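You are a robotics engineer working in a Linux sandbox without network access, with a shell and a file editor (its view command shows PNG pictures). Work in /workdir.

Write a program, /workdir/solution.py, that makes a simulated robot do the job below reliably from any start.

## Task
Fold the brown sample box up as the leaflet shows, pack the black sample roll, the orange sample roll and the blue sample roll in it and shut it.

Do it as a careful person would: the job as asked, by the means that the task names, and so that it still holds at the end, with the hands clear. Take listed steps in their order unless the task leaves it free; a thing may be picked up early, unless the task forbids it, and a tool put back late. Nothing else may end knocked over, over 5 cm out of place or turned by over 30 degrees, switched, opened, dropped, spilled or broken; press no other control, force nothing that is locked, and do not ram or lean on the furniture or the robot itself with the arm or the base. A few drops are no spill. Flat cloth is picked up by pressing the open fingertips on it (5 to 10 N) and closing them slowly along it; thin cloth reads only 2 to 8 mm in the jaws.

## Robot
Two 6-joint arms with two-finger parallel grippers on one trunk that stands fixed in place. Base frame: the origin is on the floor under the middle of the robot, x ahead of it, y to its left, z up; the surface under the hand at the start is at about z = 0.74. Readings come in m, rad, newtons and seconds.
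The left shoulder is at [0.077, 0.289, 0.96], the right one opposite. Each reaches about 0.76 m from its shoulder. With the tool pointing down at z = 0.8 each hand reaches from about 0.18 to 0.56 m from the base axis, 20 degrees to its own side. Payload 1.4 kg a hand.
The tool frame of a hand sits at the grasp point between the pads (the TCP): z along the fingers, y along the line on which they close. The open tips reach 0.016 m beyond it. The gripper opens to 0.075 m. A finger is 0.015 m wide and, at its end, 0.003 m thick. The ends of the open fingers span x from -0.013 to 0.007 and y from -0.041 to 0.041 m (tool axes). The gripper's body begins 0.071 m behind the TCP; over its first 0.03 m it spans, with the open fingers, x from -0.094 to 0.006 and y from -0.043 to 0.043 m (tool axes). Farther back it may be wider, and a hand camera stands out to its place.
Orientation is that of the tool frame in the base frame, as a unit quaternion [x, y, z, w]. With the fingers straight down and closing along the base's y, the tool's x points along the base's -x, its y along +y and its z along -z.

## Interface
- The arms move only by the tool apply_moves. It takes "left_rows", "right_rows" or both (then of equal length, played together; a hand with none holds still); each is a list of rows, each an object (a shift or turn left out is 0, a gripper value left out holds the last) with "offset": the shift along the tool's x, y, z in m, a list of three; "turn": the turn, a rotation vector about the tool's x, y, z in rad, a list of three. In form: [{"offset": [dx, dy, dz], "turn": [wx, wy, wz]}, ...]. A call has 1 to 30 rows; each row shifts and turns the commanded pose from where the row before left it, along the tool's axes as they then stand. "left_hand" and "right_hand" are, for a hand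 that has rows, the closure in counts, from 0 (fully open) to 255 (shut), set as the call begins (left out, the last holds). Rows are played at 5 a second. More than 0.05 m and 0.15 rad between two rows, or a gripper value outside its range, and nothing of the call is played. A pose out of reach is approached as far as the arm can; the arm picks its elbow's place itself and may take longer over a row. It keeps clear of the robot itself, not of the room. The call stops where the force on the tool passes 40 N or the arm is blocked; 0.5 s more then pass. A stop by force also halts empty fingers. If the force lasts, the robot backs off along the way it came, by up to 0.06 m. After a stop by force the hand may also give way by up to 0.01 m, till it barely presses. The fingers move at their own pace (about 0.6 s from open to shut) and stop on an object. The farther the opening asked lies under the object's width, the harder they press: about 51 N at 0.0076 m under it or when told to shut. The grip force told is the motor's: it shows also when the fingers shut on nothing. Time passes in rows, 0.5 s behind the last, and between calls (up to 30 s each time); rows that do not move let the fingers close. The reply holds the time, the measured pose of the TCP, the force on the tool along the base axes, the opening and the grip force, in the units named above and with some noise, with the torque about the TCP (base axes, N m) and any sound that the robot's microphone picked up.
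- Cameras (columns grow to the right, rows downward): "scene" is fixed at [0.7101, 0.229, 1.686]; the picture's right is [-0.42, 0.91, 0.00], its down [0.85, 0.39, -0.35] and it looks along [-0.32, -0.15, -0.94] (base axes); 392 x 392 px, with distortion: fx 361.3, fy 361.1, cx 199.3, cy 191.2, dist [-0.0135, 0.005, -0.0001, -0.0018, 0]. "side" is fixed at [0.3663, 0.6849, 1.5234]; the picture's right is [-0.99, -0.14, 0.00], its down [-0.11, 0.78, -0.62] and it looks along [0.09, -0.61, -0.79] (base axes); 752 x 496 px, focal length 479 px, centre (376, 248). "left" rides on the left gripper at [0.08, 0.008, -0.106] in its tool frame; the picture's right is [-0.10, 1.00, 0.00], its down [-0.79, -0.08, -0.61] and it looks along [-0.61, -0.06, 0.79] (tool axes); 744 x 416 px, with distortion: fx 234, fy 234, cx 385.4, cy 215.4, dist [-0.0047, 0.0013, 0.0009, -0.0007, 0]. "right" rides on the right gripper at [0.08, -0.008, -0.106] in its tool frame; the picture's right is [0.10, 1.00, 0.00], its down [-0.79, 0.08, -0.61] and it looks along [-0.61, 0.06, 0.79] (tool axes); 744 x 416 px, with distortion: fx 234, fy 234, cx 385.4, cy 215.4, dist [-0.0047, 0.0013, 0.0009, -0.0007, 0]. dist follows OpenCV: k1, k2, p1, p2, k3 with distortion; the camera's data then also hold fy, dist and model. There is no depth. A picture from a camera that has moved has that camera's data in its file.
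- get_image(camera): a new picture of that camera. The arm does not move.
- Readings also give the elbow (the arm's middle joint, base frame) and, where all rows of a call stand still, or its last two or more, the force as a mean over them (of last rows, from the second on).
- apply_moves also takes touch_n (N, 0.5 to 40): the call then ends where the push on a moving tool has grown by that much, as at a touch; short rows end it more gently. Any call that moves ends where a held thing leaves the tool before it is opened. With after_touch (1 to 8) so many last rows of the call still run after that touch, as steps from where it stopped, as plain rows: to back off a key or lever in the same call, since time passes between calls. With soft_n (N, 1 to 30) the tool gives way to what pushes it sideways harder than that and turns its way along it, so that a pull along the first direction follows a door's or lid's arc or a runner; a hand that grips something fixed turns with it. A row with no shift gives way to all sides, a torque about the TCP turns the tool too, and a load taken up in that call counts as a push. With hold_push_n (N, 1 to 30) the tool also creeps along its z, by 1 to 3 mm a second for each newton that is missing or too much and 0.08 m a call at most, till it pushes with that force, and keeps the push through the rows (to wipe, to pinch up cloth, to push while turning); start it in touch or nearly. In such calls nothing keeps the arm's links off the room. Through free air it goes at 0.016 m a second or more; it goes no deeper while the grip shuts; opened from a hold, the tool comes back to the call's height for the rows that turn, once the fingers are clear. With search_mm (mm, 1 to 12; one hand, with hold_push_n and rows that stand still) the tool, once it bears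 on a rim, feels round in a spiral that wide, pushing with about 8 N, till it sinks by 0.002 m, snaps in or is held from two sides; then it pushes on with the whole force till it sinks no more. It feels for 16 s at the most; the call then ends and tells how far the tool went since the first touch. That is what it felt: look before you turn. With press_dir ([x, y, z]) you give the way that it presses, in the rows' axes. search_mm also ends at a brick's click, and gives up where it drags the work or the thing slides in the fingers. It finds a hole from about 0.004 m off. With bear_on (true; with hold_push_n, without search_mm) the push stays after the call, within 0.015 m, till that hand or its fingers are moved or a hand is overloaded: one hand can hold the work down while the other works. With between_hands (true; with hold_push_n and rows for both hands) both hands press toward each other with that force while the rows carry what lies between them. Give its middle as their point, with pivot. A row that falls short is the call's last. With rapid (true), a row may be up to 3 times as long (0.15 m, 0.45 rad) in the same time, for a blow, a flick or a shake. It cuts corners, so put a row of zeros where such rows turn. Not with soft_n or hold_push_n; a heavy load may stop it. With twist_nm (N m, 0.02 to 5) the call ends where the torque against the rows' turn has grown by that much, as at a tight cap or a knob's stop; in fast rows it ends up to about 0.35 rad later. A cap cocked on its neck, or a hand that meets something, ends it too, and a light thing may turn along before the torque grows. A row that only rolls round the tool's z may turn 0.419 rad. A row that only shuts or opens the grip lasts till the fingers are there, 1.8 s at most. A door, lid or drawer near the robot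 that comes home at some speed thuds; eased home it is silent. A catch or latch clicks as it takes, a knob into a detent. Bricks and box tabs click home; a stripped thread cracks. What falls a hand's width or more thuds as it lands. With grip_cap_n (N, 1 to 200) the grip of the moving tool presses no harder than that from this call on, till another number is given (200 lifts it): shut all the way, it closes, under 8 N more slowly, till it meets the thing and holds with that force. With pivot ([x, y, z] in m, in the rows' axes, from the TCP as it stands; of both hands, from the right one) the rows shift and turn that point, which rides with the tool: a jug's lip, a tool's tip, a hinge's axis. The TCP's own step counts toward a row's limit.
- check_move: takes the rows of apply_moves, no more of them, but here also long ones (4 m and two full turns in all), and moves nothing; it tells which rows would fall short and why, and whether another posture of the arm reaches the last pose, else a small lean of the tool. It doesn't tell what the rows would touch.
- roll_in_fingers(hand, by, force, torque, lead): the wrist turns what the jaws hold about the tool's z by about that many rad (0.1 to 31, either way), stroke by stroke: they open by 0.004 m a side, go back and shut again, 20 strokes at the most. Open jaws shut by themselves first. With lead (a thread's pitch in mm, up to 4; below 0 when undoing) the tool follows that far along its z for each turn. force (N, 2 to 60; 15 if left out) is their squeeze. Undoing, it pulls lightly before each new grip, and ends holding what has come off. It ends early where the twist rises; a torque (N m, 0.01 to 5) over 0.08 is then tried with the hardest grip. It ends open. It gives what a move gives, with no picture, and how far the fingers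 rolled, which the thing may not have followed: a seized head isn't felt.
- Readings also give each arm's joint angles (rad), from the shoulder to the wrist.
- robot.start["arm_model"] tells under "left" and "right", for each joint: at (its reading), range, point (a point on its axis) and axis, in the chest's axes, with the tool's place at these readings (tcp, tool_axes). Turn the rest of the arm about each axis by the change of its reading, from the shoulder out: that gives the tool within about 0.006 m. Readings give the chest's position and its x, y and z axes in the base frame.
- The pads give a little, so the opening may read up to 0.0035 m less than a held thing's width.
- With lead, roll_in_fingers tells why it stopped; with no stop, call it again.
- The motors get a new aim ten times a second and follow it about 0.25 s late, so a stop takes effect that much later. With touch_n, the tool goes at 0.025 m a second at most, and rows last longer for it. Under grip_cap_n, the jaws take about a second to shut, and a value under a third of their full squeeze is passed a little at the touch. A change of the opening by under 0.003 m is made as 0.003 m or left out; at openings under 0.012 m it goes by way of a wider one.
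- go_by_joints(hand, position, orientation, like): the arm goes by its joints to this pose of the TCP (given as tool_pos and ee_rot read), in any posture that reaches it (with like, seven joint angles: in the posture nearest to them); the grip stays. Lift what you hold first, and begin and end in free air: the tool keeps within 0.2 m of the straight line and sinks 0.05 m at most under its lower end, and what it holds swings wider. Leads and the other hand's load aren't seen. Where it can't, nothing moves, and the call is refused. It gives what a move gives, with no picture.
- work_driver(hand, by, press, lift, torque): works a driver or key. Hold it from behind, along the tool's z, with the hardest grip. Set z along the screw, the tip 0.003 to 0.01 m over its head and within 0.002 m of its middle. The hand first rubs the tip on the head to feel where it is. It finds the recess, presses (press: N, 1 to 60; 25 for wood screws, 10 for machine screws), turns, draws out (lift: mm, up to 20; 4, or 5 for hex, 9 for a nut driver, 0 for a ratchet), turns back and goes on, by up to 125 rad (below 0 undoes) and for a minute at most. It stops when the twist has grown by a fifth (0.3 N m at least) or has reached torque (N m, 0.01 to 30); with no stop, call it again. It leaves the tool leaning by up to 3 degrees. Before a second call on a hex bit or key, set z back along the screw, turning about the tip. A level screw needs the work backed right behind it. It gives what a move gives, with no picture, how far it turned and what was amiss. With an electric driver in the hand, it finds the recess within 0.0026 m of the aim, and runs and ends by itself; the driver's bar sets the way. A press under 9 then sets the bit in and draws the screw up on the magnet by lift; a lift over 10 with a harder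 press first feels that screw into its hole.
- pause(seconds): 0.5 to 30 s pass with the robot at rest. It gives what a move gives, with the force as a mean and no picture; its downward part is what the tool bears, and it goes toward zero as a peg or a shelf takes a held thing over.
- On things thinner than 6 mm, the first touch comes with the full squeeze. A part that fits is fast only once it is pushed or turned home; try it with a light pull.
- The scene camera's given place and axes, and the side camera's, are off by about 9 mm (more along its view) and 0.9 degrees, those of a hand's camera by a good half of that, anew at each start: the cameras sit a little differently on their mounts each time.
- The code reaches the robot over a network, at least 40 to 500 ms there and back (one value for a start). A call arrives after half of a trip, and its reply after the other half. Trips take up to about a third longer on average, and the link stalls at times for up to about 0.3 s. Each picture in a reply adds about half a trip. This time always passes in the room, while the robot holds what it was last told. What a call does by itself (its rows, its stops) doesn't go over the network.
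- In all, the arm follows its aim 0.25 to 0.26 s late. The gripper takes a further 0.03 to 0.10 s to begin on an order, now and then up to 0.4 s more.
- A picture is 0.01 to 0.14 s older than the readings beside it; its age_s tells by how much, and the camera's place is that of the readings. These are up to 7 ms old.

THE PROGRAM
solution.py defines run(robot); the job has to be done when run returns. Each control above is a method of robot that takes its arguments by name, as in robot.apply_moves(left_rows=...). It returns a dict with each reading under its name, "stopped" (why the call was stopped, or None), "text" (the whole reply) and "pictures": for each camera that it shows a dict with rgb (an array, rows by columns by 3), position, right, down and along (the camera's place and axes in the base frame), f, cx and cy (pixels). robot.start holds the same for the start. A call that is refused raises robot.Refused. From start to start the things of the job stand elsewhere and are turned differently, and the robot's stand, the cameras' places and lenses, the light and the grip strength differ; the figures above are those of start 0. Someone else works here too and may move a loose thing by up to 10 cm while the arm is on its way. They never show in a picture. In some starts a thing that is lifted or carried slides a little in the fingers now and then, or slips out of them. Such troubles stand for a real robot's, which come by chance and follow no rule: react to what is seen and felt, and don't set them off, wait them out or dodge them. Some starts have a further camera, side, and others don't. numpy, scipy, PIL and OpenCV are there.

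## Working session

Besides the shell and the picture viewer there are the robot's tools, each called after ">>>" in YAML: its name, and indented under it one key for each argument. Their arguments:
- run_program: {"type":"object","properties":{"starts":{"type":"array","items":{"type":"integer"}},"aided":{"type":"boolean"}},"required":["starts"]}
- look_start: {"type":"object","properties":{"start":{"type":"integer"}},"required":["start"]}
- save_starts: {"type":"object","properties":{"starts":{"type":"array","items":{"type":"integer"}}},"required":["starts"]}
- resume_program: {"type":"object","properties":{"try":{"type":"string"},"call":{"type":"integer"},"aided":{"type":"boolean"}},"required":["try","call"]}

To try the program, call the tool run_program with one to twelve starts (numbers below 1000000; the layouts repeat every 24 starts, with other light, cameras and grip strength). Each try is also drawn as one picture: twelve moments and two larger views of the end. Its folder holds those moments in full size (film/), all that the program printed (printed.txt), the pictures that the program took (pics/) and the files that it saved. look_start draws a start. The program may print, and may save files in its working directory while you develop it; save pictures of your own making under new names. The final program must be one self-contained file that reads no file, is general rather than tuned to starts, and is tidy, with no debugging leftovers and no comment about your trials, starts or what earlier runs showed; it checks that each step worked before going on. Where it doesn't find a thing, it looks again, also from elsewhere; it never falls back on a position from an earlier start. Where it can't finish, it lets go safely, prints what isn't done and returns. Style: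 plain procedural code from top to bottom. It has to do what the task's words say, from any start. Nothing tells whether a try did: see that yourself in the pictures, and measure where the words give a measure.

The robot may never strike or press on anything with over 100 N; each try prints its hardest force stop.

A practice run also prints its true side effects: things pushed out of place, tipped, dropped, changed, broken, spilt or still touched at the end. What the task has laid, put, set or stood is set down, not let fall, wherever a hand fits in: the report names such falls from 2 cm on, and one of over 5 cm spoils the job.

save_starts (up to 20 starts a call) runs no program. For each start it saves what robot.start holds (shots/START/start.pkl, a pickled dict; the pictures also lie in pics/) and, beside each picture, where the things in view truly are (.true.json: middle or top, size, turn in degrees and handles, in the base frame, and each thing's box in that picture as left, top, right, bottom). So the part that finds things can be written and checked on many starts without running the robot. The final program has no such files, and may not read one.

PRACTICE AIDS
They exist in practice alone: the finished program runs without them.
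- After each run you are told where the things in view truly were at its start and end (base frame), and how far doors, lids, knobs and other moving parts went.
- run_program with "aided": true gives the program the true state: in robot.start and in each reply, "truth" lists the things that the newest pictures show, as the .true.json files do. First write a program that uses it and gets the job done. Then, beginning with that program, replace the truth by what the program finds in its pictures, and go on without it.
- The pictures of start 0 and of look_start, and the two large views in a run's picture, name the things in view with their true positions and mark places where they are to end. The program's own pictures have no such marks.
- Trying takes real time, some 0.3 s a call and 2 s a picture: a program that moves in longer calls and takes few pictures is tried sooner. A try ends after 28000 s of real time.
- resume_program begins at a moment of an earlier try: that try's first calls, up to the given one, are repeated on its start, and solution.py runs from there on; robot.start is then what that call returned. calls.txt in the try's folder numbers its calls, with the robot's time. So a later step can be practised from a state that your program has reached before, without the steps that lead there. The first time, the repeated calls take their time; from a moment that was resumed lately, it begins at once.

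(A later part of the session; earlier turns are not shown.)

```bash
cd /workdir; cat src/e_fold.py
```

```text
# ------------------------------------------------------------------ where to work

PLACE_GRID = np.stack(np.meshgrid(np.arange(0.34, 0.541, 0.0125), np.arange(0.03, 0.39, 0.025), np.arange(-50, 76, 5),
                                  indexing='ij'), -1)
PLACES = PLACE_GRID.reshape(-1, 3)


def place_of(box):
    return np.array([box[0, 3], box[1, 3], yaw_of(box)])


def lying_at(places):
    boxes = np.tile(np.eye(4), (*places.shape[:-1], 1, 1))
    yaw = places[..., 2]
    boxes[..., 0, 0], boxes[..., 0, 1], boxes[..., 1, 0], boxes[..., 1, 1] = cos(yaw), -sin(yaw), sin(yaw), cos(yaw)
    boxes[..., :2, 3], boxes[..., 2, 3] = places[..., :2], TABLE
    return boxes


def rate(hand, boxes, ways, near=None):
    """For each box pose and each way (a row of tool poses in the box's frame), the ease of its hardest pose."""
    return ease(hand, boxes[..., None, None, :, :] @ ways, near).min(-1)


def rank(ways):
    return np.linspace(0, 0.12, len(ways))


def rate_places(*needs):
    """How well each of PLACES suits all needs, which are pairs of a hand and its ways, best way first."""
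    worth = np.minimum(room(lying_at(PLACES)), 0.6)
    for hand, ways in needs:
        open_places = worth > 0
        suits = rate(hand, lying_at(PLACES[open_places]), ways) - rank(ways)
        worth[open_places] = np.minimum(worth[open_places], suits.max(-1))
    near_by = ndimage.grey_erosion(worth.reshape(PLACE_GRID.shape[:3]), footprint=ndimage.generate_binary_structure(3, 1))
    return np.where(worth > 0, (worth + near_by.ravel().clip(0)) / 2, worth)


def best_way(hand, ways, near=None):
    suits = np.minimum(rate(hand, now.box, ways, near), 0.6) - rank(ways)
    return int(suits.argmax()), suits.max()


def journey(places):
    way = places - place_of(now.box)
    return np.hypot(way[..., 0], way[..., 1]) + 0.003 * np.abs(way[..., 2])


def command_for(hand, tool, box=None):
    """The pose to ask for, so that the fingers stand at this pose in the box as the hand's own camera saw it."""
    return (now.seen[hand] if box is None else box) @ tool @ shift(-now.tips[hand])


def pushing(hand, tool, force, point=TIP, box=None):
    box = now.seen[hand] if box is None else box
    return loaded(hand, command_for(hand, tool, box), box[:3, :3] @ force, point)


def in_box(hand):
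    return inverse(now.seen[hand]) @ reading(hand) @ shift(now.tips[hand])


def approach(hand, tool, width, height=0.83):
    set_jaws(hand, width, rows=1)
    now.seen[hand] = now.box
    travel(hand, command_for(hand, tool), height)
    look(hand)


def withdraw(hand, rise=0.06):
    move(hand, reading(hand), shift(Z * rise) @ reading(hand))
    look(hand)


# ------------------------------------------------------------------ sliding the blank

def drag_to(hand, goal):
    """Press on a side wall and its ear, which are small enough to turn on the table, and slide toward goal."""
    push, parts = 11, np.linspace(0, 1, 7)
    spots = [(0.101 * su, 0.08 * sv, CARD) for su, side in ((-1, 'left side'), (1, 'right side')) for sv in (-1, 1)
             if now.folds[side] < 15]
    tools = np.array([tip_at(spot, downward(yaw, pitch)) for pitch in (0, 15, -15, 28, -28) for yaw in (0, 180)
                      for spot in spots])
    start = place_of(now.box)
    boxes = lying_at(start + np.outer(parts, goal - start))
    suits = np.minimum.accumulate(rate(hand, boxes, np.stack([shift(Z * z) @ tools for z in (-0.012, 0.05)], 1)))
    reached = (suits > 0.25).sum(0)
    worth = reached + np.minimum(suits[reached - 1, np.arange(len(tools))], 0.6) - 0.02 * np.arange(len(tools))
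    tool, count = tools[worth.argmax()], reached[worth.argmax()]
    if count < 2:
        raise Stuck('the blank lies where I cannot slide it')
    approach(hand, shift(Z * 0.05) @ tool, 0.055)
    move(hand, command_for(hand, shift(Z * 0.01) @ tool))
    look(hand)
    move(hand, pushing(hand, tool, -push * Z), step=0.01)
    boxes = boxes[:count] @ inverse(boxes[0]) @ now.seen[hand]
    spot = carried(boxes @ tool, TIP)
    lead = 0.3 * (spot[-1] - spot[0]) / np.linalg.norm(spot[-1] - spot[0])
    move(hand, *[loaded(hand, command_for(hand, tool, box), push * (lead - Z)) for box in boxes[1:]],
         step=0.015, turn_step=0.07)
    now.box = boxes[-1]
    withdraw(hand, 0.05)


def drag_for(*needs):
    for _ in range(5):
        worth = rate_places(*needs)
        here = min(room(now.box), *[best_way(hand, ways)[1] for hand, ways in needs])
        if here > 0.6 * worth.max():
            return
        drag_to('left', PLACES[(worth - 0.5 * journey(PLACES)).argmax()])
    if here < 0:
        raise Stuck('I cannot slide the blank to where I can fold it')


# ------------------------------------------------------------------ raising an ear from the table

def ear_signs(ear):
    return np.sign(PANELS[ear][1])


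def ear_roller(ear, yaw, anchor, width, lean):
    """The tool with one fingertip on the anchor and the other leant up beyond the ear's end; and that first tip."""
    tip = np.array([0.001, -ear_signs(ear)[1] * cos(yaw) * width / 2, TIP[2]])
    return tip_at(anchor, spin(PANELS[ear][2], lean) @ downward(yaw), tip), tip


def ear_anchor(ear):
    return np.array([*PANELS[ear][1], CARD]) - 0.012 * ear_signs(ear)[1] * Y


def ear_lift_ways(ear):
    return np.array([[ear_roller(ear, yaw, ear_anchor(ear) + Z * z, 0.06, lean)[0]
                      for z, lean in ((0.05, 0), (-0.012, 0), (-0.012, 26))] for yaw in (0, 180)])


def lift_ear(hand, ear):
    """Squeeze the ear's cut end against a finger that stands on the side wall, and roll; each go leaves it higher."""
    out, push = ear_signs(ear)[1] * Y, 16
    length = np.abs(corners({}, [ear])[:, 1]).max() - 0.0832
    for _ in range(7):
        yaw, width, anchor = 180 * best_way(hand, ear_lift_ways(ear))[0], length + 0.019, ear_anchor(ear)
        tool, tip = ear_roller(ear, yaw, anchor, width, -np.degrees(CARD / width))
        approach(hand, shift(Z * 0.05) @ tool, width, 0.8)
        move(hand, command_for(hand, shift(Z * 0.011) @ tool))
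        look(hand)
        move(hand, pushing(hand, shift(Z * 0.002) @ tool, -push * Z, tip * [1, 0.25, 1]), step=0.006)
        set_jaws(hand, 0, 6, 5)
        look(hand)
        anchor = carried(in_box(hand), ear_roller(ear, yaw, anchor, opening(hand), 0)[1]) * [1, 1, 0] + CARD * Z
        for lean in (8, 18, 28, 36):
            tool, tip = ear_roller(ear, yaw, anchor - out * 0.0002 * (lean - 8), opening(hand), lean)
            command = pushing(hand, tool, -push * (Z + 0.3 * out), tip)
            if opening(hand) < 0.02 or ease(hand, command, floor=0) < 0 or not move(hand, command, turn_step=0.1):
                break
        set_jaws(hand, max(opening(hand) + 0.012, 0.05))
        withdraw(hand)
        if now.folds[ear] > 24:
            return
    raise Stuck(f'the {ear} does not come up')


# ------------------------------------------------------------------ folding a panel that is held by its faces

def grips_on(spot, headings):
    """Tool poses in the flat blank, with the fingertips at a spot and the card between the pads."""
    return np.array([tip_at((*spot, CARD / 2), pose_of((0, 0, 0), np.c_[np.cross(up, heading(h)), up, heading(h)]))
                     for h in headings for up in (Z, -Z)])


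def in_steps(stages, size=8):
    """Folds that pass through the stages, each of which names only what changes."""
    steps = [stages[0]]
    for stage in stages[1:]:
        first = steps[-1]
        count = int(np.ceil(max(abs(stage[k] - first.get(k, 0)) for k in stage) / size))
        steps += [{**first, **{k: first.get(k, 0) + (stage[k] - first.get(k, 0)) * (i + 1) / count for k in stage}}
                  for i in range(count)]
    return steps


def ear_turn(ear):
    su, sv = ear_signs(ear)
    side = PANELS[ear][0]
    return SimpleNamespace(panel=ear, out=sv * Y, width=0.03, hold=0.5,
                           grips=grips_on((0.101 * su, 0.097 * sv), -90 * sv - su * sv * np.array([30, 25, 35, 20, 40, 45])),
                           stages=[{ear: 70, side: 0}, {side: 62}, {side: 25, ear: 55}])


def side_turn(ear):
    su, sv = ear_signs(ear)
    side = PANELS[ear][0]
    return SimpleNamespace(panel=side, out=su * X, width=0.04, hold=30,
                           grips=grips_on((0.096 * su, 0.083 * sv), 90 + 90 * su + su * np.array([0, 10, -10, 20, 30])),
                           stages=[{side: 62}, {side: 150}, {side: 86}])


def turn_ways(turn):
    frames = [frame(turn.panel, folds) for folds in in_steps(turn.stages, 25)]
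    back = shift(-0.05 * Z)
    return np.array([[shift(0.035 * turn.out) @ frames[0] @ grip @ back, frames[-1] @ grip @ back]
                     + [each @ grip for each in frames] for grip in turn.grips])


def take_from_below(hand, turn, grip):
    """Slide the lower finger along the table under the slightly raised panel, and shut the jaws on it."""
    stand = frame(turn.panel, turn.stages[0])
    tool, face = stand @ grip, stand[:3, 2]
    lower = carried(tool, [(x, 0, TIP[2]) for x in (-0.005, 0.006)]) - face * (turn.width / 2 + 0.0025)
    tool = shift(Z * (0.002 - lower[:, 2].min())) @ tool
    rim = carried(frame(turn.panel, now.folds), RIMS[turn.panel][0])
    under = ((carried(tool, TIP) - rim) @ face).max() - turn.width / 2

    def standing(gap, back):
        return shift(turn.out * (under + gap) / -(turn.out @ face)) @ tool @ shift(-back * Z)

    approach(hand, standing(0.011, 0.045), turn.width)
    settle(hand, command_for(hand, standing(0.011, 0.025)))
    look(hand)
    move(hand, *[trailed(hand, command_for(hand, standing(gap, 0))) for gap in (0.01, -0.002)], step=0.01)
    set_jaws(hand, 0, 60, 4)
    slid = reading(hand)[:3, 3] - command_for(hand, stand @ grip)[:3, 3]
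    now.seen[hand] = shift(slid * [1, 1, 0]) @ now.seen[hand]
    return 0.001 < opening(hand) < 0.005


def carry_for(hand, tool, *needs):
    """With the box held at this tool pose, bring it to the best place for what comes next."""
    start = place_of(now.seen[hand])
    worth = rate_places(*needs)
    places = PLACES[worth > 0]
    boxes = lying_at(start + np.array([0.33, 0.67, 1])[:, None, None] * (places - start))
    holdable = rate(hand, boxes, np.array([[tool, tool @ shift(-0.05 * Z)]]))[..., 0].min(0)
    worth = np.minimum(worth[worth > 0], 2 * holdable) - 0.5 * journey(places)
    if len(places) and holdable[worth.argmax()] > 0:
        boxes = boxes[:, worth.argmax()] @ inverse(lying_at(start)) @ now.seen[hand]
        move(hand, *[command_for(hand, tool, box) for box in boxes], step=0.02, turn_step=0.1)
        now.seen[hand] = boxes[-1]


def let_go(hand, tool, width):
    set_jaws(hand, width)
    move(hand, command_for(hand, tool @ shift(-0.06 * Z)))
    now.box = now.seen[hand]
    look(hand)


def fold_by_faces(hand, turn, *needs):
    """Turn a held panel about its crease; the far side of the blank bears on the table and takes the moment."""
    grip = turn.grips[best_way(hand, turn_ways(turn))[0]]
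    tools = [shift(0.004 * Z) @ frame(turn.panel, folds) @ grip for folds in in_steps(turn.stages)]
    if take_from_below(hand, turn, grip):
        top = len(in_steps(turn.stages[:-1]))
        move(hand, *[command_for(hand, tool) for tool in tools[1:top]])
        wait(turn.hold)
        move(hand, *[command_for(hand, tool) for tool in tools[top:]])
        carry_for(hand, tools[-1], *needs)
        let_go(hand, tools[-1], turn.width)
    else:
        let_go(hand, in_box(hand), turn.width)


def raise_side(ear, *needs):
    hand, side = 'left', PANELS[ear][0]
    for _ in range(6):
        if now.folds[side] > 66:
            return
        if now.folds[side] > 18:
            fold_by_faces(hand, side_turn(ear), *needs)
        else:
            drag_for((hand, ear_lift_ways(ear)), (hand, turn_ways(ear_turn(ear))))
            if now.folds[ear] < 24:
                lift_ear(hand, ear)
            fold_by_faces(hand, ear_turn(ear), (hand, turn_ways(side_turn(ear))))
    raise Stuck(f'the {side} does not stand up')
```

```bash
cd /workdir; cat src/f_front.py src/g_lid.py
```

```text
# ------------------------------------------------------------------ one hand holds the floor down, the other pushes

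def clearance(tools, width, points):
    """Least gap between the gripper, at each of these poses, and the points."""
    x, y, z = np.moveaxis(carried(inverse(tools), points), -1, 0)
    y, up = np.abs(y) - width / 2, TIP[2] - z
    back = 0.0025 + np.maximum(0.18 * up, 0.43 * up - 0.0075)
    finger = np.max([x - 0.007, (-0.005 - up - x) * 0.7, -0.052 - x, -y, y - back, -up, up - 0.09], 0)
    body = np.max([x - 0.008, -0.094 - x, y + width / 2 - 0.045, 0.083 - up], 0)
    camera = np.max([x - 0.1, -x, y + width / 2 - 0.025, 0.1 - up, up - 0.15], 0)
    return np.min([finger, body, camera], 0).min(-1)


def rim_points(folds, panels):
    return np.vstack([carried(frame(panel, folds), RIMS[panel][0][::5]) for panel in panels])


def leaning(yaw, toward, lean):
    """Fingers down, then the wrist leant toward a heading."""
    return spin(heading(toward + 90), lean) @ downward(yaw)


def hold_ways(away):
    """Ways to stand the shut fingers on the floor, at the end away (1 back, -1 front) and leaning out there."""
    tools = np.array([tip_at((0, 0.02 * away, CARD), leaning(yaw, 90 * away + aside, lean))
                      for aside in (0, 25, -25) for lean in (30, 20, 40) for yaw in range(0, 360, 30)])
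    return np.stack([shift(Z * z) @ tools for z in (0, 0.06, -0.015)], 1)


def hold_down(hand, ways, work, push=18):
    """Press the floor on the table, clear of the poses at which the other hand will work."""
    index, suits = best_way(hand, ways, arm_balls(OTHER[hand], now.box @ work))
    print('hold', index, suits)
    approach(hand, ways[index, 1], 0)
    move(hand, command_for(hand, shift(0.012 * Z) @ ways[index, 0]))
    move(hand, pushing(hand, ways[index, 0], -push * Z), step=0.012)


# ------------------------------------------------------------------ the ears

# ear's angle; fingertips inward from the ear's crease and outward along the side wall; the tool's lean outward
EAR_SWEEP = [(-0.016, 0.039, 16), (0.002, 0.040, 16), (0.017, 0.033, 12), (0.026, 0.020, 5), (0.029, 0.004, 0),
             (0.029, -0.011, -3), (0.027, -0.022, -6), (0.023, -0.031, -8)]


def ear_sweep_ways(ear):
    su, sv = ear_signs(ear)
    turns = [spin(su * Y, lean) @ downward(yaw * sv + aside, pitch) for lean in (0, -12, 10)
             for yaw, pitch in ((-90, 27), (90, -10), (90, 0)) for aside in (0, -20, 20, -40, 40)]
    ways = np.array([[tip_at((su * (0.0855 - inward), sv * (0.0832 + outward), 0.013), spin(su * Y, lean) @ turn)
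                      for inward, outward, lean in EAR_SWEEP] for turn in turns])
    return np.concatenate([shift(0.05 * Z) @ ways[:, :1], ways, shift(0.055 * Z) @ ways[:, -2:-1]], 1)


def sweep_ear(hand, ear, way):
    """Push the ear round with the shut fingers, well past square, since it springs back."""
    approach(hand, way[0], 0)
    settle(hand, command_for(hand, shift(0.02 * Z) @ way[1]))
    for tool in way[1:-1]:
        move(hand, trailed(hand, command_for(hand, tool), 7), step=0.012)
    tell('  end', hand)
    move(hand, *[command_for(hand, tool) for tool in (way[-3], way[-1])], step=0.02)
    look(hand)


def turn_ears_in(hand, ears):
    holder = OTHER[hand]
    ways = {ear: ear_sweep_ways(ear) for ear in ears}
    ways = {ear: each[best_way(hand, each)[0]] for ear, each in ways.items()}
    park(hand)
    hold_down(holder, hold_ways(-ear_signs(ears[0])[1]), np.vstack(list(ways.values())))
    for ear in ears:
        sweep_ear(hand, ear, ways[ear])
    park(hand)
    withdraw(holder)


# ------------------------------------------------------------------ tipping the box by a side wall

def tipping(sv, most):
    """Ways to hold a side wall and tip the box about its front (sv -1) or back (1) crease."""
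    tips = np.array([spin(-sv * X, angle, np.array([0, 0.0866 * sv, 0])) for angle in np.linspace(0, most, 8)])
    ways = []
    for slant in most / 2 + np.array([-5, -15, 5, -25]):
        for su, side in ((-1, 'left side'), (1, 'right side')):
            for grip in grips_on((0.099 * su, 0.05 * sv), [90 + 90 * su - su * sv * slant]):
                tool = frame(side, {side: np.clip(now.folds[side], 72, 90)}) @ grip
                ways.append([tool @ shift(-0.05 * Z), *(tips @ tool)])
    return np.array(ways)


def take_from_above(hand, tool, width=0.04):
    approach(hand, tool @ shift(-0.05 * Z), width)
    settle(hand, command_for(hand, tool @ shift(-0.03 * Z)))
    look(hand)
    move(hand, trailed(hand, command_for(hand, tool)), step=0.015)
    set_jaws(hand, 0, 60, 4)
    return 0.001 < opening(hand)


def tip_box(hand, ways, *needs):
    """Tip the box onto its front or back wall: the table bends that wall, which then stays off the table."""
    index, suits = best_way(hand, ways)
    print('tip', index, suits)
    tools = ways[index, 1:]
    if take_from_above(hand, tools[0]):
        for i, tool in enumerate(tools[1:]):
            move(hand, pushing(hand, tool, -min(3 + i, 6) * Z))
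            tell('  tip', hand)
        wait(30)
        move(hand, *[command_for(hand, tool) for tool in tools[::-1]])
        carry_for(hand, shift(0.004 * Z) @ tools[0], *needs)
    let_go(hand, tools[0], 0.04)


# ------------------------------------------------------------------ the front wall

def strip(front, top, inner):
    return frame('inner wall', {'front wall': front, 'wall top': top, 'inner wall': inner})


# front wall, wall top, inner wall; the tool's lean; the push along v and z
ROLL_OVER = [(30, 0, 0, 28, 0, 0), (55, 3, 2, 28, 1, 1), (78, 6, 4, 25, 2.5, 0), (92, 12, 9, 20, 5, -2),
             (93, 35, 12, 14, 5, -5), (93, 55, 13, 8, 1, -8), (88, 65, 25, 4, -3, -12)]
ROLL_WIDTH, ROLL_AT = 0.05, -0.03


def roll_over_ways():
    """The finger that is nearer to the lid follows one spot of the inner wall; the other ends outside the front wall."""
    ways = []
    for pitch in (25, 18, 32):
        tools = [tip_at(carried(strip(*folds), (ROLL_AT, -0.16, 0)), spin(X, lean) @ downward(0, pitch),
                        TIP + Y * (ROLL_WIDTH / 2 + 0.001)) for *folds, lean, _, _ in ROLL_OVER]
        pinch, aside = [tip_at((ROLL_AT, -0.0832, 0.015), downward(0, each)) for each in (pitch, 38)]
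        start = shift(0, -0.025, 0) @ tools[0]
        ways.append([shift(0.06 * Z) @ start, start, *tools, pinch, aside, shift(0.06 * Z) @ aside])
    return np.array(ways)


def top_press_ways():
    tools = np.array([tip_at((u, -0.082, 0.041), leaning(yaw, toward, lean)) for lean, toward in
                      ((0, 0), (12, 90), (12, 180), (20, 90), (20, 135)) for u in (0.045, 0.06) for yaw in (90, -90, 60, -60)])
    return np.stack([shift(Z * z) @ tools for z in (0, 0.04, -0.02)], 1)


def press_wall_top(hand):
    ways = top_press_ways()
    index, suits = best_way(hand, ways, arm_balls(OTHER[hand], reading(OTHER[hand])))
    print('press', index, suits)
    tool, above, _ = ways[index]
    move(hand, reading(hand), shift(0.08 * Z) @ reading(hand))
    move(hand, *[command_for(hand, each) for each in (shift(0, 0.06, 0.01) @ above, above)])
    look(hand)
    settle(hand, command_for(hand, shift(0.015 * Z) @ tool))
    for push in (5, 12, 20, 28, 35):
        move(hand, pushing(hand, tool, -push * Z), step=0.008)
        tell(f'  push {push}', hand)
    now.robot.get_image(camera=OTHER[hand])
    withdraw(hand)


def roll_front_wall_over(hand):
    ways = roll_over_ways()
    index, suits = best_way(hand, ways)
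    print('roll', index, suits)
    above, start, *tools, pinch, aside, clear = ways[index]
    hold_down(OTHER[hand], hold_ways(1), ways[index], 25)
    approach(hand, above, ROLL_WIDTH)
    settle(hand, command_for(hand, start))
    for tool, stage in zip(tools, ROLL_OVER):
        move(hand, pushing(hand, tool, [0, *stage[-2:]]), step=0.012)
        tell(f'  {stage[:3]} {(carried(tool, TIP) * 1000).round()}', hand)
    for back in range(4, 30, 2):
        if carried(in_box(hand), TIP)[2] < 0.022:
            break
        move(hand, pushing(hand, tools[-1], [0, -back, -16]), step=0.008)
        tell(f'  back {back}', hand)
    move(hand, *[pushing(hand, pinch, -3 * Z)] * 5, width=0, grip_cap_n=200)
    tell('pinch', hand)
    set_jaws(hand, 0, 14)
    move(hand, command_for(hand, aside))
    tell('aside', hand); mark('pinch')
    press_wall_top(OTHER[hand])
    set_jaws(hand, 0.04)
    move(hand, reading(hand), command_for(hand, clear))
    look(hand)


BACK_EARS, FRONT_EARS = ('left back ear', 'right back ear'), ('left front ear', 'right front ear')


def tray_needs():
    return [*[('left', ear_sweep_ways(ear)[:, ::2]) for ear in BACK_EARS], ('right', hold_ways(-1)[:36]),
            *[('right', ear_sweep_ways(ear)[:, ::2]) for ear in FRONT_EARS], ('left', hold_ways(1)[:36])]


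def roll_over_needs():
    return [('left', hold_ways(1)[:36]), ('left', top_press_ways()), ('right', roll_over_ways()[:, 1::2])]


def wall_holds():
    return np.array([frame(side, {side: np.clip(now.folds[side], 60, 90)}) @ grip
                     for slant in (0, 20, -20) for spot in (0.03, -0.03)
                     for su, side in ((-1, 'left side'), (1, 'right side')) if now.folds[side] > 50
                     for grip in grips_on((0.099 * su, spot), [90 + 90 * su + slant])])


def move_box_for(*needs):
    """Take the box by a side wall and set it where it suits the needs."""
    hand = 'left'
    for _ in range(3):
        worth = rate_places(*needs)
        if min(room(now.box), *[best_way(each, ways)[1] for each, ways in needs]) > 0.6 * worth.max():
            return
        start, goal = place_of(now.box), PLACES[(worth - 0.5 * journey(PLACES)).argmax()]
        tools = wall_holds()
        ways = np.stack([tools, tools @ shift(-0.05 * Z)], 1)
        suits = np.minimum.accumulate(rate(hand, lying_at(np.linspace(start, goal, 5)), ways))
        tool = tools[(np.minimum(suits, 0.5).clip(0).sum(0) - rank(ways)).argmax()]
        if take_from_above(hand, tool):
            tool = shift(0.004 * Z) @ tool
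            carry_for(hand, tool, *needs)
        let_go(hand, tool, 0.04)


# ------------------------------------------------------------------ the lid's wings and flap

WINGS = ('right lid wing', 'left lid wing')
BACK = shift(-0.04 * Z)


def front_holds():
    tools = np.array([tip_at((u, -0.083, 0.018), downward(yaw, pitch)) for pitch in (0, 15, 28)
                      for u in (0, -0.04) for yaw in (0, 180)])
    return np.stack([tools, tools @ BACK, shift(-0.015 * Z) @ tools], 1)


def hold_front(hand, work, push=15):
    """Grip the finished front wall and press it on the table, clear of the poses at which the other hand will work."""
    ways = front_holds()
    index, suits = best_way(hand, ways, arm_balls(OTHER[hand], now.box @ work))
    print('front hold', index, suits)
    take_from_above(hand, ways[index, 0])
    move(hand, pushing(hand, ways[index, 0], -push * Z), step=0.012)
    return ways[index, 0]


def lid_pusher(tilt, lean, aside, edge):
    """The shut fingers behind the lid, a little below its upper edge, with the lid tilted so far from lying open."""
    back = min(tilt * 0.85, 90)
    behind = 0.003 + 0.025 * np.tan(np.radians(max(90 - tilt - lean, 0)))
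    spot = carried(frame('lid', {'back wall': back, 'lid': tilt - back}), (0, edge - 0.025, -behind))
    return tip_at(spot, spin(-X, lean) @ downward(0, aside))


def swing_ways(first, last, edge):
    return np.array([[shift(0, 0.02, 0.05) @ tools[0], shift(0.02 * Y) @ tools[0], *tools]
                     for lean in (30, 20) for aside in (0, 15, 28)
                     for tools in [[lid_pusher(tilt, lean, aside, edge) for tilt in np.linspace(first, last, 7)]]])


def lid_tilt():
    return now.folds['back wall'] + now.folds['lid']


def raise_back_wall(hand):
    ways = swing_ways(lid_tilt(), 106, 0.3175)
    index, suits = best_way(hand, ways, arm_balls(OTHER[hand], reading(OTHER[hand])))
    print('swing', index, suits)
    approach(hand, ways[index, 0], 0)
    for tool in ways[index, 1:]:
        move(hand, trailed(hand, command_for(hand, tool), 4)); tell('  ', hand)
    wait(30)
    move(hand, *[command_for(hand, tool) for tool in (*ways[index, :3:-1], shift(0.05 * Z) @ ways[index, 4])])
    look(hand)


def lid_turn(panel, grip, rest, stages):
    """Tool poses that lead a held panel through stages of its own angle and the back wall's, with the way in and out."""
    tools = [frame(panel, {**now.folds, 'back wall': rest + raised, panel: angle}) @ grip for angle, raised in stages]
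    return [tools[0] @ BACK, *tools, tools[-1] @ BACK]


def wing_ways(wing, rest):
    su = np.sign(PANELS[wing][1][0])
    return np.array([lid_turn(wing, grips_on((0.093 * su, 0.255), [-90 - su * slant])[int(su > 0)], rest,
                              [(first, 0), (75, up * 0.6), (100, up), (125, up), (153, up), (120, up / 2), (90, 0)])
                     for first in (25, 40, 55) for slant in (36, 28, 45) for up in (0, 15, 28, -8)])


def flap_ways(rest):
    return np.array([lid_turn('lid flap', grip, rest, [(first, 0), (55, -5), (80, -10), (103, -15), (125, -20), (75, 0)])
                     for first in (15, 35) for grip in grips_on((0, 0.3), -90 + np.array([0, 15, -15, 30, -30]))])


def fold_in_air(hand, way, seconds):
    """Take a panel of the raised lid by its faces, turn it well past square and keep it there a while."""
    take_from_above(hand, way[1], 0.045)
    tell('  taken', hand)
    peak = len(way) - (4 if len(way) > 8 else 3)
    for tool in way[2:peak + 1]:
        move(hand, command_for(hand, tool)); tell('  ', hand)
    for _ in range(seconds // 30):
        wait(30)
    tell('  held', hand)
    move(hand, *[command_for(hand, tool) for tool in way[peak + 1:-1]])
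    set_jaws(hand, 0.03)
    move(hand, command_for(hand, way[-1]))
    look(hand)


FORK = 0.026


def flap_pinch_ways(rest):
    """One finger behind the lid, the other comes down on the flap."""
    return np.array([[frame('lid', {**now.folds, 'back wall': tilt}) @ shift(0, -depth, FORK / 2 - 0.004) @ grip
                      for depth, tilt in ((-0.04, rest), (-0.012, rest), (-0.006, top), (0.022, top), (-0.03, top))]
                     for top in (68, 58) for grip in grips_on((0, 0.2875), -90 + np.array([0, 15, -15]))])


def pinch_flap(hand):
    ways = flap_pinch_ways(now.folds['back wall'])
    index, suits = best_way(hand, ways)
    print('pinch', index, suits)
    above, near, raised, down, clear = ways[index]
    approach(hand, above, FORK)
    above, near, raised, down, clear = flap_pinch_ways(now.folds['back wall'])[index]
    settle(hand, command_for(hand, near)); tell('  near', hand)
    move(hand, command_for(hand, raised)); tell('  raised', hand)
    for part in (0.4, 0.7, 1, 1):
        move(hand, trailed(hand, command_for(hand, blend(raised, down, part)), 20), step=0.01); tell('  down', hand)
    move(hand, *[command_for(hand, down)] * 5, width=0, grip_cap_n=60); tell('  shut', hand)
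    wait(30)
    set_jaws(hand, FORK)
    move(hand, *[command_for(hand, tool) for tool in (raised, clear, above)])
    look(hand)
```

```bash
cd /workdir; cat src/z_dev.py exp/see.py exp/f1.py exp/f2.py exp/g1.py mk tools/N.py tools/lg.py tools/mont.py /tmp/t.py
```

```text
# ================= development overlay
import pickle, base64, time
np.set_printoptions(precision=3, suppress=True, linewidth=200)
OLD = {}; exec(OLDSRC, OLD); SH = OLD['SH']; TR = {}
class Spy:
    def __init__(s, robot, n): s.r = robot; s.n = n; s.start = robot.start; s.note(robot.start, 'start')
    def note(s, r, name):
        tr = r.get('truth')
        if tr: TR.update({t['name'].replace('brown sample box', '').strip(): t for t in (tr['things'] if isinstance(tr, dict) else tr)})
        with open('log.pkl', 'ab') as f: pickle.dump((s.n, name, {k: v for k, v in r.items() if k != 'pictures'}, dict(getattr(now, 'command', {})), dict(TR)), f)
        ex = [l for l in r['text'].split('\n') if l and not l.startswith(('left_', 'right_', 'chest', 't:', 'stopped')) and 'allow a turn' not in l and 'stops so far' not in l]
        if name == 'apply_moves' and (ex or r['stopped']): print('   |', s.n, str(r['stopped'] or '')[:80], ' / '.join(ex)[:170])
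    def __getattr__(s, name):
        def call(**kw):
            s.n += 1; r = getattr(s.r, name)(**kw); s.note(r, name); return r
        return call
def tfolds(): return {k: TR[k]['now'] if k in TR else 0 for k in SH}
def tbox(): return lying(*TR['']['centre'][:2], TR['']['yaw'])
def tell(tag='', hand=None):
    s = f"{now.robot.n} {tag} " + ' '.join(f'{SH[k]}{v:.0f}' for k, v in tfolds().items() if abs(v) > 2.5 and (not WATCH or SH[k] in WATCH)) + ' box %.3f %.3f %.0f' % (*TR['']['centre'][:2], TR['']['yaw']) + (' tilt%d' % TR['']['tilt'] if TR['']['tilt'] else '')
    if hand: s += f" tip{(carried(in_box(hand), TIP) * 1000).round().astype(int).tolist()} w{opening(hand) * 1000:.1f} F{(now.box[:3, :3].T @ now.reply[hand + '_contact_force']).round().astype(int).tolist()}".replace(', ', ',')
    print(s)
WATCH = []
def tup(T): return T[:3, 3].copy(), T[:3, :3].copy()
def look(hand):
    cam = now.robot.get_image(camera=hand)['pictures'][hand]; po = OLD['toolof'](hand, cam); w = opening(hand)
    if hand not in now.white:
        c = OLD['find_tips'](cam, po, w); print('tips', hand, c[0] * 1000, c[2]); now.tips[hand], now.white[hand] = c[:2]
    now.box, now.folds = tbox(), tfolds()
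    f = OLD['fit']([(cam, *OLD['colours'](cam, now.white[hand]), OLD['gripper_mask'](cam, (po[0] + po[1] @ now.tips[hand], po[1]), w).astype(np.float32))], tup(now.box), {SH[k]: v for k, v in now.folds.items()}, {})
    if f is None or f['found'] < 25: print('   poor fit', f and f['found'])
    if f is not None: now.seen[hand] = pose_of(*f['box'])
def room(boxes):
    return np.minimum((0.6 - carried(boxes, corners(now.folds))[..., 0].max(-1)) / 0.02, (carried(boxes, (0, 0.068, 0))[..., 0] - 0.28) / 0.03)
def mark(name):
    tell('MARK ' + name); pickle.dump((now.robot.n, {k: v for k, v in vars(now).items() if k not in ('robot', 'reply')}, TR), open(f'state_{name}.pkl', 'wb'))
def traced(name):
    f = globals()[name]
    def g(*a, **k):
        r = f(*a, **k); tell(name + ('' if r is None else f'={r}'), a[0] if isinstance(a[0], str) and a[0] in SIGN else None); return r
    globals()[name] = g
def begin(robot):
    n = 0
    if STATE: n, st, tr = pickle.loads(base64.b64decode(STATE)); vars(now).update(st); TR.update(tr)
    now.robot = Spy(robot, n); now.reply = robot.start
    if 'left_tool_pos' not in now.reply: now.reply = now.robot.pause(seconds=0.5)
    if not STATE:
        now.command = {h: reading(h) for h in SIGN}; now.tips = {h: np.zeros(3) for h in SIGN}; now.white = {}; now.box, now.folds = tbox(), tfolds(); now.seen = {h: now.box for h in SIGN}
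def calib(hand):
    set_jaws(hand, 0.075); travel(hand, shift(0.36, 0.3 * SIGN[hand], 0.85) @ downward(0)); look(hand)

# ---------------------------------------------------------------- model of the box
CARD=0.003
def mirrored(pts): return [(-u,v) for u,v in pts[::-1]]
def across(pts): return pts+mirrored(pts)
SIDE=[(.0815,-.0832),(.1198,-.0832),(.1198,.0832),(.0815,.0832)]
FEAR=[(.085,-.0832),(.085,-.1325),(.1085,-.1325),(.118,-.114),(.118,-.0832)]
BEAR=[(.118,.0832),(.118,.109),(.1085,.1285),(.085,.1285),(.085,.0832)]
WING=[(.077,.1295),(.085,.132),(.093,.138),(.1015,.1505),(.107,.164),(.107,.2697),(.077,.280)]
TAB=[(.029,-.169),(.029,-.172),(.061,-.172),(.061,-.169)]
# name: parent, point on the hinge, hinge axis, convex pieces
PANELS={'floor':(None,None,None,[across([(.0815,-.0866),(.0815,.0866)])]),
 'RS':('floor',(.0815,0),(0,-1),[SIDE]),'LS':('floor',(-.0815,0),(0,1),[mirrored(SIDE)]),
 'RFE':('RS',(0,-.0832),(-1,0),[FEAR]),'LFE':('LS',(0,-.0832),(-1,0),[mirrored(FEAR)]),
 'RBE':('RS',(0,.0832),(1,0),[BEAR]),'LBE':('LS',(0,.0832),(1,0),[mirrored(BEAR)]),
 'FW':('floor',(0,-.0866),(-1,0),[across([(.083,-.1247),(.083,-.0866)])]),
 'WT':('FW',(0,-.1247),(-1,0),[across([(.080,-.1315),(.080,-.1247)])]),
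 'IW':('WT',(0,-.1315),(-1,0),[across([(.076,-.169),(.079,-.1315)]),TAB,mirrored(TAB)]),
 'BW':('floor',(0,.0866),(1,0),[across([(.0815,.0866),(.0815,.1244)])]),
 'LID':('BW',(0,.1244),(1,0),[across([(.077,.1244),(.077,.2875)])]),
 'FL':('LID',(0,.2875),(1,0),[across([(.072,.2875),(.061,.3175)])]),
 'RW':('LID',(.077,0),(0,-1),[WING]),'LW':('LID',(-.077,0),(0,1),[mirrored(WING)])}
def frames(A):
    F={}
    for k,(par,pt,ax,_) in PANELS.items():
        if par is None: F[k]=(np.zeros(3),np.eye(3)); continue
        c=np.array([*pt,CARD/2]); R=(Rx(rad(A.get(k,0))*ax[0]) if ax[0] else Ry(rad(A.get(k,0))*ax[1])); p0,R0=F[par]
        F[k]=(p0+R0@(c-R@c),R0@R)
    return F
def at(A,k,p): o,R=frames(A)[k]; return o+np.asarray(p)@R.T
def rim_points():
    out={}
    for k,(_,_,_,pieces) in PANELS.items():
        P=[];D=[]
        for poly in pieces:
            poly=np.array(poly)
            for a,b in zip(poly,np.roll(poly,-1,0)):
                L=np.linalg.norm(b-a); n=int(L/0.005)
                for t in (np.arange(n)+.5)/max(n,1):
                    for z in (0,CARD): P.append([*(a+t*(b-a)),z]); D.append([*((b-a)/L),0])
        out[k]=(np.array(P),np.array(D))
    return out
RIM=rim_points()
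def project(cam,X):
    d=np.asarray(X)-cam['position']; z=np.maximum(d@cam['along'],0.01); x=d@cam['right']/z; y=d@cam['down']/z
    k=cam.get('dist',np.zeros(5)); r2=np.minimum(x*x+y*y,4); f=1+k[0]*r2+k[1]*r2*r2
    return np.stack([cam['f']*(x*f+2*k[2]*x*y+k[3]*(r2+2*x*x))+cam['cx'],cam.get('fy',cam['f'])*(y*f+k[2]*(r2+2*y*y)+2*k[3]*x*y)+cam['cy']],-1)
def ray(cam,px):
    K=np.array([[cam['f'],0,cam['cx']],[0,cam.get('fy',cam['f']),cam['cy']],[0,0,1.]])
    n=cv2.undistortPoints(np.array(px,float).reshape(-1,1,2),K,np.array(cam.get('dist',np.zeros(5)),float)).reshape(-1,2)
    return n[:,:1]*cam['right']+n[:,1:]*cam['down']+cam['along']
def fill(mask,cam,X,val=1,k=1):
    X=np.asarray(X); z=(X-cam['position'])@cam['along']-0.015
    if z.max()<=0: return
    if z.min()<0: X=np.array([a for a,s in zip(X,z) if s>0]+[a+(b-a)*s/(s-t) for a,s in zip(X,z) if s>0 for b,t in zip(X,z) if t<=0])
    q=(project(cam,X)+.5)*k-.5
    cv2.fillConvexPoly(mask,cv2.convexHull(np.clip(q*16,-3e5,3e5).astype(np.int32)),val,shift=4)
def silhouette(cam,box,A,k=1,names=PANELS):
    h,w=cam['rgb'].shape[:2]; m=np.zeros((h*k,w*k),np.uint8); F=frames(A)
    for n in names:
        o,R=F[n]
        for poly in PANELS[n][3]: fill(m,cam,box[0]+(o+np.array([(u,v,z) for u,v in poly for z in (0,CARD)])@R.T)@box[1].T,1,k)
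    return m
def sample(im,q): return cv2.remap(im,q[...,0].astype(np.float32),q[...,1].astype(np.float32),cv2.INTER_LINEAR,borderMode=cv2.BORDER_CONSTANT)
def colours(cam,white=(1,1,1)):
    im=cv2.GaussianBlur(cam['rgb'].astype(np.float32),(0,0),0.8)/np.float32(white)+2
    a=np.log(im[...,0]/im[...,1]); b=np.log(im[...,1]/im[...,2]); v=im.mean(2)
    card=np.clip((a-.03)/.08,0,1)*np.clip((b-.08)/.08,0,1)*np.clip((v-35)/15,0,1)*np.clip((.45-a)/.1,0,1)
    green=np.clip((-a-.05)/.08,0,1)*np.clip((b+.05)/.08,0,1)
    return card,green,im[...,0]-im[...,1]
def moved(box,A,free,x):
    return (box[0]+x[:3],Rot.from_rotvec(x[3:6]).as_matrix()@box[1]),{**A,**{k:A.get(k,0)+np.degrees(t) for k,t in zip(free,x[6:])}}
def fit(views,box,A,free={},sd=(.02,.02,.02,.08,.08,.1),reach=(40,25,14,8,5,4,3),dbg=None):
    "views: (camera, card, green, redness, hidden); free: hinge -> doubt in degrees"
    x=np.zeros(6+len(free)); prior=np.diag(1/np.r_[sd,rad(list(free.values()))])
    def points(x,sel):
        b,a=moved(box,A,free,x); F=frames(a)
        return b[0]+np.vstack([F[k][0]+RIM[k][0]@F[k][1].T for k in PANELS])[sel]@b[1].T
    for L in reach:
        b,a=moved(box,A,free,x); F=frames(a); X=points(x,slice(None)); D=np.vstack([RIM[k][1]@F[k][1].T for k in PANELS])@b[1].T
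        obs=[]; tried=0
        for cam,card,green,red,hidden in views:
            m=silhouette(cam,b,a,2).astype(np.float32); q=project(cam,X); t=project(cam,X+D*.001)-q; ln=np.linalg.norm(t,axis=1); n=t[:,::-1]*[1,-1]/(ln[:,None]+1e-9)
            s=sample(m,2*(q[:,None]+np.array([-2.5,-.9,.9,2.5])[:,None]*n[:,None])+.5)
            fwd=(s[:,0]>.9)&(s[:,1]>.9)&(s[:,2:].sum(1)<.3); bwd=(s[:,3]>.9)&(s[:,2]>.9)&(s[:,:2].sum(1)<.3); n[bwd]*=-1
            h,w=card.shape
            ok=(fwd|bwd)&((X-cam['position'])@cam['along']>.03)&(q>3).all(1)&(q<[w-4,h-4]).all(1)&(ln>.08)&(sample(hidden,q[:,None])[:,0]<.5)
            i=np.flatnonzero(ok); tried+=len(i)
            if not len(i): continue
            o=np.arange(-L-4,L+5); line=q[i,None]+o[:,None]*n[i,None]; free_=1-sample(hidden,line)
            c=sample(card,line)*free_; g=sample(green,line)*free_; r=sample(red,line)
            sc=(c[:,:-8]+c[:,1:-7]+c[:,2:-6])*(g[:,6:-2]+g[:,7:-1]+g[:,8:])/9; grad=r[:,3:-5]-r[:,5:-3]
            val=np.where(sc>.3,grad*(1-.4*np.abs(o[4:-4])/L),0); j=val.argmax(1); k=np.arange(len(i)); good=val[k,j]>0
            gr=np.maximum(r[:,:-2]-r[:,2:],0)[k[:,None],j[:,None]+np.arange(1,6)]**2+1e-9
            d=o[j+4]+(gr*np.arange(-2,3)).sum(1)/gr.sum(1)
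            i,d=i[good],d[good]; obs.append((cam,i,n[i],q[i]+d[:,None]*n[i],np.minimum(1,np.sqrt(ln[i]*5/4))))
        found=sum(len(o[1]) for o in obs)
        if found<12: return None
        def res(x):
            X=points(x,slice(None)); return np.concatenate([((project(cam,X[i])-e)*n).sum(1) for cam,i,n,e,_ in obs])
        w0=np.concatenate([o[4] for o in obs]); r=res(x); J=np.array([(res(x+d*1e-5)-r)/1e-5 for d in np.eye(len(x))]).T; dx=np.zeros(len(x))
        for c in (L,L/2,L/4,L/4):
            w=w0/np.sqrt(1+((r+J@dx)/c)**2)/(L/2)
            H=np.vstack([J*w[:,None],prior]); dx=np.linalg.lstsq(H,-np.r_[r*w,prior@x],rcond=None)[0]
        x=x+dx; r=r+J@dx
    b,a=moved(box,A,free,x)
    if dbg is not None: dbg+=obs
    return {'box':b,'A':a,'found':int((np.abs(r)<1.5).sum()),'tried':tried,'rms':float(np.sqrt(np.mean(np.minimum(r*r,4)))),'sd':np.sqrt(np.diag(np.linalg.inv(H.T@H)))}
# ---------------------------------------------------------------- the gripper in its own camera
FINGER=[(.006,0,.016),(-.005,0,.016),(.006,.0025,.016),(-.005,.0025,.016),(.007,.008,-.014),(.008,.026,-.056),(.008,0,-.056),(-.052,0,-.032),(-.052,.012,-.032),(-.052,.026,-.056),(-.052,0,-.056)]
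BODY=[(x,y,z) for x in (-.094,.008) for y in (-.045,.045) for z in (-.067,-.16)]
def gripper_mask(cam,pose,w,grow=3):
    m=np.zeros(cam['rgb'].shape[:2],np.uint8); p,R=pose
    for s in (1,-1): fill(m,cam,p+np.array([(x,s*(y+w/2),z) for x,y,z in FINGER])@R.T)
    fill(m,cam,p+np.array(BODY)@R.T)
    return cv2.dilate(m,np.ones((2*grow+1,)*2,np.uint8)) if grow else m
MOUNT={h:(np.array([.08,.008*s,-.106]),Rot.from_matrix(np.array([[-.1*s,1,0],[-.79,-.08*s,-.61],[-.609,-.06*s,.791]]).T).as_matrix()) for h,s in (('left',1),('right',-1))}
def toolof(h,cam):
    R=Rot.from_matrix(np.array([cam['right'],cam['down'],cam['along']]).T@MOUNT[h][1].T).as_matrix()
    return cam['position']-R@MOUNT[h][0],R
def find_tips(cam,pose,w):
    "shift of the fingers (tool axes) against where the camera's given place puts them, and the camera's white"
    p,R=pose; im=cam['rgb'].astype(np.float32)
    core=cv2.erode(gripper_mask(cam,pose,w,0),np.ones((25,25),np.uint8))>0; grey=np.median(im[core],0); white=grey/grey.mean()
    im=cv2.GaussianBlur(im/white,(0,0),0.6); light=im.mean(2)+(im.max(2)-im.min(2)); logl=np.log(light+5)
    edge=[((.006,.00255+.181*t,.016-t),(0,.181,-1),(0,1,0)) for t in np.arange(.002,.026,.0015)]+[((x,0,.0159),(1,0,0),(0,-1,0)) for x in np.arange(-.0035,.0045,.001)]
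    edge+=[((-.0045-t,0,.016-t),(1,0,1),(0,-1,0)) for t in np.arange(.002,.014,.0015)]+[((.006,y,.016),(0,1,0),(1,0,1)) for y in (.001,.0013,.0016)]
    X,D,O=[np.vstack([np.array([e[k] for e in edge])*[1,s,1]+(k==0)*np.array([0,s*w/2,0]) for s in (1,-1)]) for k in range(3)]
    to_px=lambda X:project(cam,p+X@R.T)
    q=to_px(X); n=(to_px(X+D*1e-3)-q)[:,::-1]*[1,-1]; n/=np.linalg.norm(n,axis=1)[:,None]; n*=np.sign(((to_px(X+O*1e-3)-q)*n).sum(1))[:,None]
    grid=np.stack(np.meshgrid(*[np.arange(-.015,.0151,.0012)]*3),-1).reshape(-1,1,3); q=to_px(X[::2]+grid)
    d=grid[np.clip(sample(logl,q+2*n[::2])-sample(logl,q-2*n[::2]),-.5,.5).mean(1).argmax(),0]
    for L in (4,2.5,2):
        q=to_px(X+d); o=np.arange(-L-1,L+1.01,.25); g=sample(light,q[:,None]+o[:,None]*n[:,None]); g=np.maximum(g[:,8:]-g[:,:-8],0)
        g=np.maximum(g-.6*g.max(1)[:,None],0)+1e-9; r=(g*o[4:-4]).sum(1)/g.sum(1)
        J=np.array([((to_px(X+d+e*1e-4)-q)*n).sum(1)/1e-4 for e in np.eye(3)]).T; step=np.zeros(3)
        for _ in range(4): wt=1/np.sqrt(1+((r-J@step)/.4)**2); step=np.linalg.lstsq(J*wt[:,None],r*wt,rcond=None)[0]
        d=d+step
    return d,white,float(np.percentile(np.abs(r-J@step),80))
for n in ('drag_to','withdraw','carry_for','let_go','sweep_ear'): traced(n)
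def run(robot):
    begin(robot); park('right'); calib('left'); e='left front ear'
    raise_side('right back ear',('left',ear_lift_ways(e)),('left',turn_ways(ear_turn(e)))); mark('rs')
    raise_side(e,*tray_needs()); mark('ls')
    move_box_for(*tray_needs()); park('left'); calib('right'); park('right'); mark('tray')
    turn_ears_in('left',BACK_EARS); mark('be')
    turn_ears_in('right',FRONT_EARS); mark('fe'); WATCH[:]='LS RS LFE RFE FW WT IW'.split()
    move_box_for(*front_needs()); raise_front_strip('left'); mark('strip')
    hold_down('left',hold_behind_ways(),curl_ways()[0],24); curl_front_strip('right'); mark('curl')
    roll_front_wall_over('right'); mark('fw')
for n in ('carry_for','let_go','hold_down'): traced(n)
def run(robot):
    begin(robot); WATCH[:]='LS RS LFE RFE FW WT IW'.split()
    roll_front_wall_over('right'); park('right'); park('left'); mark('fw')
for n in ('carry_for','let_go','hold_front','raise_back_wall','fold_in_air','pinch_flap'): traced(n)
def shift_held(tool,*needs):
    old=now.seen['right']; move('right',command_for('right',shift(.004*Z)@tool))
    carry_for('right',shift(.004*Z)@tool,*needs); now.box=now.seen['right']@inverse(old)@now.box
    move('right',pushing('right',tool,-15*Z),step=.012)
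def run(robot):
    begin(robot); WATCH[:]='LBE RBE BW LID FL LW RW'.split()
    park('right'); park('left')
    H=('right',front_holds()); S=('left',swing_ways(33,106,.3175))
    tip_box('left',tipping(1,70),H,S); park('left'); mark('tipped')
    tool=hold_front('right',S[1][0]); raise_back_wall('left'); park('left'); now.tool=tool; mark('bw')
    H=('right',np.array([[tool,shift(-.015*Z)@tool]]))
    for w,sec in zip(WINGS,(30,120)):
        shift_held(tool,H,('left',wing_ways(w,now.folds['back wall'])))
        ways=wing_ways(w,now.folds['back wall']); i,s=best_way('left',ways,arm_balls('right',reading('right'))); print('wing',i,s)
        fold_in_air('left',ways[i],sec); park('left'); mark(w[0]+'w')
    shift_held(tool,H,('left',flap_ways(now.folds['back wall'])),('left',flap_pinch_ways(now.folds['back wall'])))
    ways=flap_ways(now.folds['back wall']); i,s=best_way('left',ways,arm_balls('right',reading('right'))); print('flap',i,s)
    fold_in_air('left',ways[i],30); mark('flap')
    pinch_flap('left'); park('left'); mark('pinched')
#!/usr/bin/env python3
# ./mk EXP [RUN MARK [CALL]]
import sys,glob,base64,pickle
src=''.join(open(f).read() for f in sorted(glob.glob('/workdir/src/[a-y]_*.py')))
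st=''
if len(sys.argv)>2:
    d=glob.glob(f'/workdir/runs/{int(sys.argv[2]):03d}_*')[0]; n,now,TR=pickle.load(open(f'{d}/state_{sys.argv[3]}.pkl','rb'))
    if len(sys.argv)>4:
        f=open(d+'/log.pkl','rb'); n=int(sys.argv[4])
        while True:
            e=pickle.load(f)
            if e[0]==n: now['command'],TR=e[3],e[4]; break
    st=base64.b64encode(pickle.dumps((n,now,TR))).decode(); print('resume',d.split('/')[-1],n)
src+='\nOLDSRC=%r\nSTATE=%r\n'%(open('/workdir/exp/lib.py').read()+open('/workdir/exp/see.py').read(),st)+open('/workdir/src/z_dev.py').read()+open(f'/workdir/exp/{sys.argv[1]}.py').read()
compile(src,'s','exec'); open('/workdir/solution.py','w').write(src)
import sys,glob,pickle,json
sys.path.insert(0,'/workdir/tools')
exec(''.join(open(f).read() for f in sorted(glob.glob('/workdir/src/[a-y]_*.py'))))
np.set_printoptions(precision=3,suppress=True,linewidth=200)
SH={'left side':'LS','right side':'RS','left front ear':'LFE','right front ear':'RFE','left back ear':'LBE','right back ear':'RBE','front wall':'FW','wall top':'WT','inner wall':'IW','back wall':'BW','lid':'LID','lid flap':'FL','left lid wing':'LW','right lid wing':'RW'}
def rundir(n,s=''): return sorted(glob.glob(f'/workdir/runs/{n:03d}_*{s}'))[0]
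def readlog(d):
    out=[]
    with open(d+'/log.pkl','rb') as f:
        while True:
            try: out.append(pickle.load(f))
            except EOFError: return out
def ypr(T):
    M=T[:3,:3]*[-1,1,-1]; return np.degrees([np.arctan2(-M[0,1],M[1,1]),-np.arctan2(-M[2,0],M[2,2]),np.arcsin(M[2,1])])
def tbox(TR): return lying(*TR['']['centre'][:2],TR['']['yaw'])
def tfolds(TR): return {k:TR[k]['now'] if k in TR else 0 for k in SH}
def tile(I,c,name='a'):
    while len(I)%c: I.append(0*I[0])
    cv2.imwrite(f'/workdir/v/{name}.png',np.vstack([np.hstack(I[i:i+c]) for i in range(0,len(I),c)]))
exec(open('/workdir/tools/N.py').read())
h=sys.argv[4] if len(sys.argv)>4 else 'left'; W=sys.argv[5].split(',') if len(sys.argv)>5 else SH.values()
for n,name,r,c,TR in readlog(rundir(int(sys.argv[1]))):
    if int(sys.argv[2])<=n<=int(sys.argv[3]) and 'left_tool_pos' in r:
        now.reply=r; B=tbox(TR); T=inverse(B)@reading(h); C=inverse(B)@c[h]; i=lambda v:str(np.round(v).astype(int).tolist()).replace(' ','')
        print(n,i(carried(T,TIP)*1000),i(ypr(T)),'c',i(carried(C,TIP)*1000),i(ypr(C)),'w%.0f g%.0f'%(opening(h)*1000,r[h+'_grasp_force']),'F',i(B[:3,:3].T@r[h+'_contact_force']),' '.join(f'{SH[k]}{v:.0f}' for k,v in tfolds(TR).items() if abs(v)>2 and SH[k] in W),'e%.2f'%ease(h,c[h],floor=0),(r['stopped'] or '')[:20])
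import cv2,glob,numpy as np,sys
# mont.py run [idx...] : montage of the program's pictures
d=sorted(glob.glob(f'/workdir/runs/{int(sys.argv[1]):03d}_*'))[0]
f=[x for x in sorted(glob.glob(d+'/pics/*.png')) if '/000_' not in x]
sc=1.0;cols=2;idx=[]
for a in sys.argv[2:]:
    if a.startswith('s'): sc=float(a[1:])
    elif a.startswith('c'): cols=int(a[1:])
    elif ':' in a: idx+=list(range(len(f)))[slice(*[int(t) if t else None for t in a.split(':')])]
    else: idx.append(int(a))
if idx: f=[f[i] for i in idx]
I=[]
for x in f:
    im=cv2.imread(x)
    if 'left' in x[-9:] or 'right' in x[-10:]: im=im[::-1,::-1]
    o=np.zeros((416,744,3),np.uint8); h,w=min(416,im.shape[0]),min(744,im.shape[1]); o[:h,:w]=im[-h:,:w]
    o=cv2.resize(o,None,fx=sc,fy=sc,interpolation=cv2.INTER_AREA if sc<1 else cv2.INTER_CUBIC)
    cv2.putText(o,x.split('/')[-1][:-4],(3,14),0,0.5,(0,0,255),2); I.append(o)
while len(I)%cols: I.append(0*I[0])
cv2.imwrite('/workdir/v/a.png',np.vstack([np.hstack(I[i:i+cols]) for i in range(0,len(I),cols)]))
print(len(f))
exec(open('/workdir/tools/N.py').read())
import time
now.folds={k:0 for k in PANELS}; now.folds.update({'left side':82,'right side':82,'left front ear':80,'right front ear':80,'left back ear':80,'right back ear':80}); now.box=lying(.4,.1,0)
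room=lambda b:np.ones(b.shape[:-2])
def show(name,*needs):
    t=time.time(); w=rate_places(*needs).reshape(PLACE_GRID.shape[:3]); print(name,'%.1fs'%(time.time()-t),'x:',*PLACE_GRID[2::2,0,0,0].round(3))
    for j in range(0,w.shape[1],2):
        if w[:,j].max()>.1: print('  y%.2f'%PLACE_GRID[0,j,0,1],*['%.1f/%3d'%(w[i,j].max(),PLACE_GRID[i,j,w[i,j].argmax(),2]) if w[i,j].max()>.1 else '   .   ' for i in range(2,w.shape[0],2)])
def why(hand,box,way):
    for T in box@way:
        a,sp,b=posture(hand,T); hull=carried(T,HULL); w=carried(T,WRIST)
        print(a.round(2),'spare%.3f'%sp,'hullz%.3f wz%.3f hx%.3f wx%.3f'%(hull[:,2].min()-TABLE,w[2]-TABLE,hull[:,0].min(),w[0]),'e%.2f'%ease(hand,T))
```

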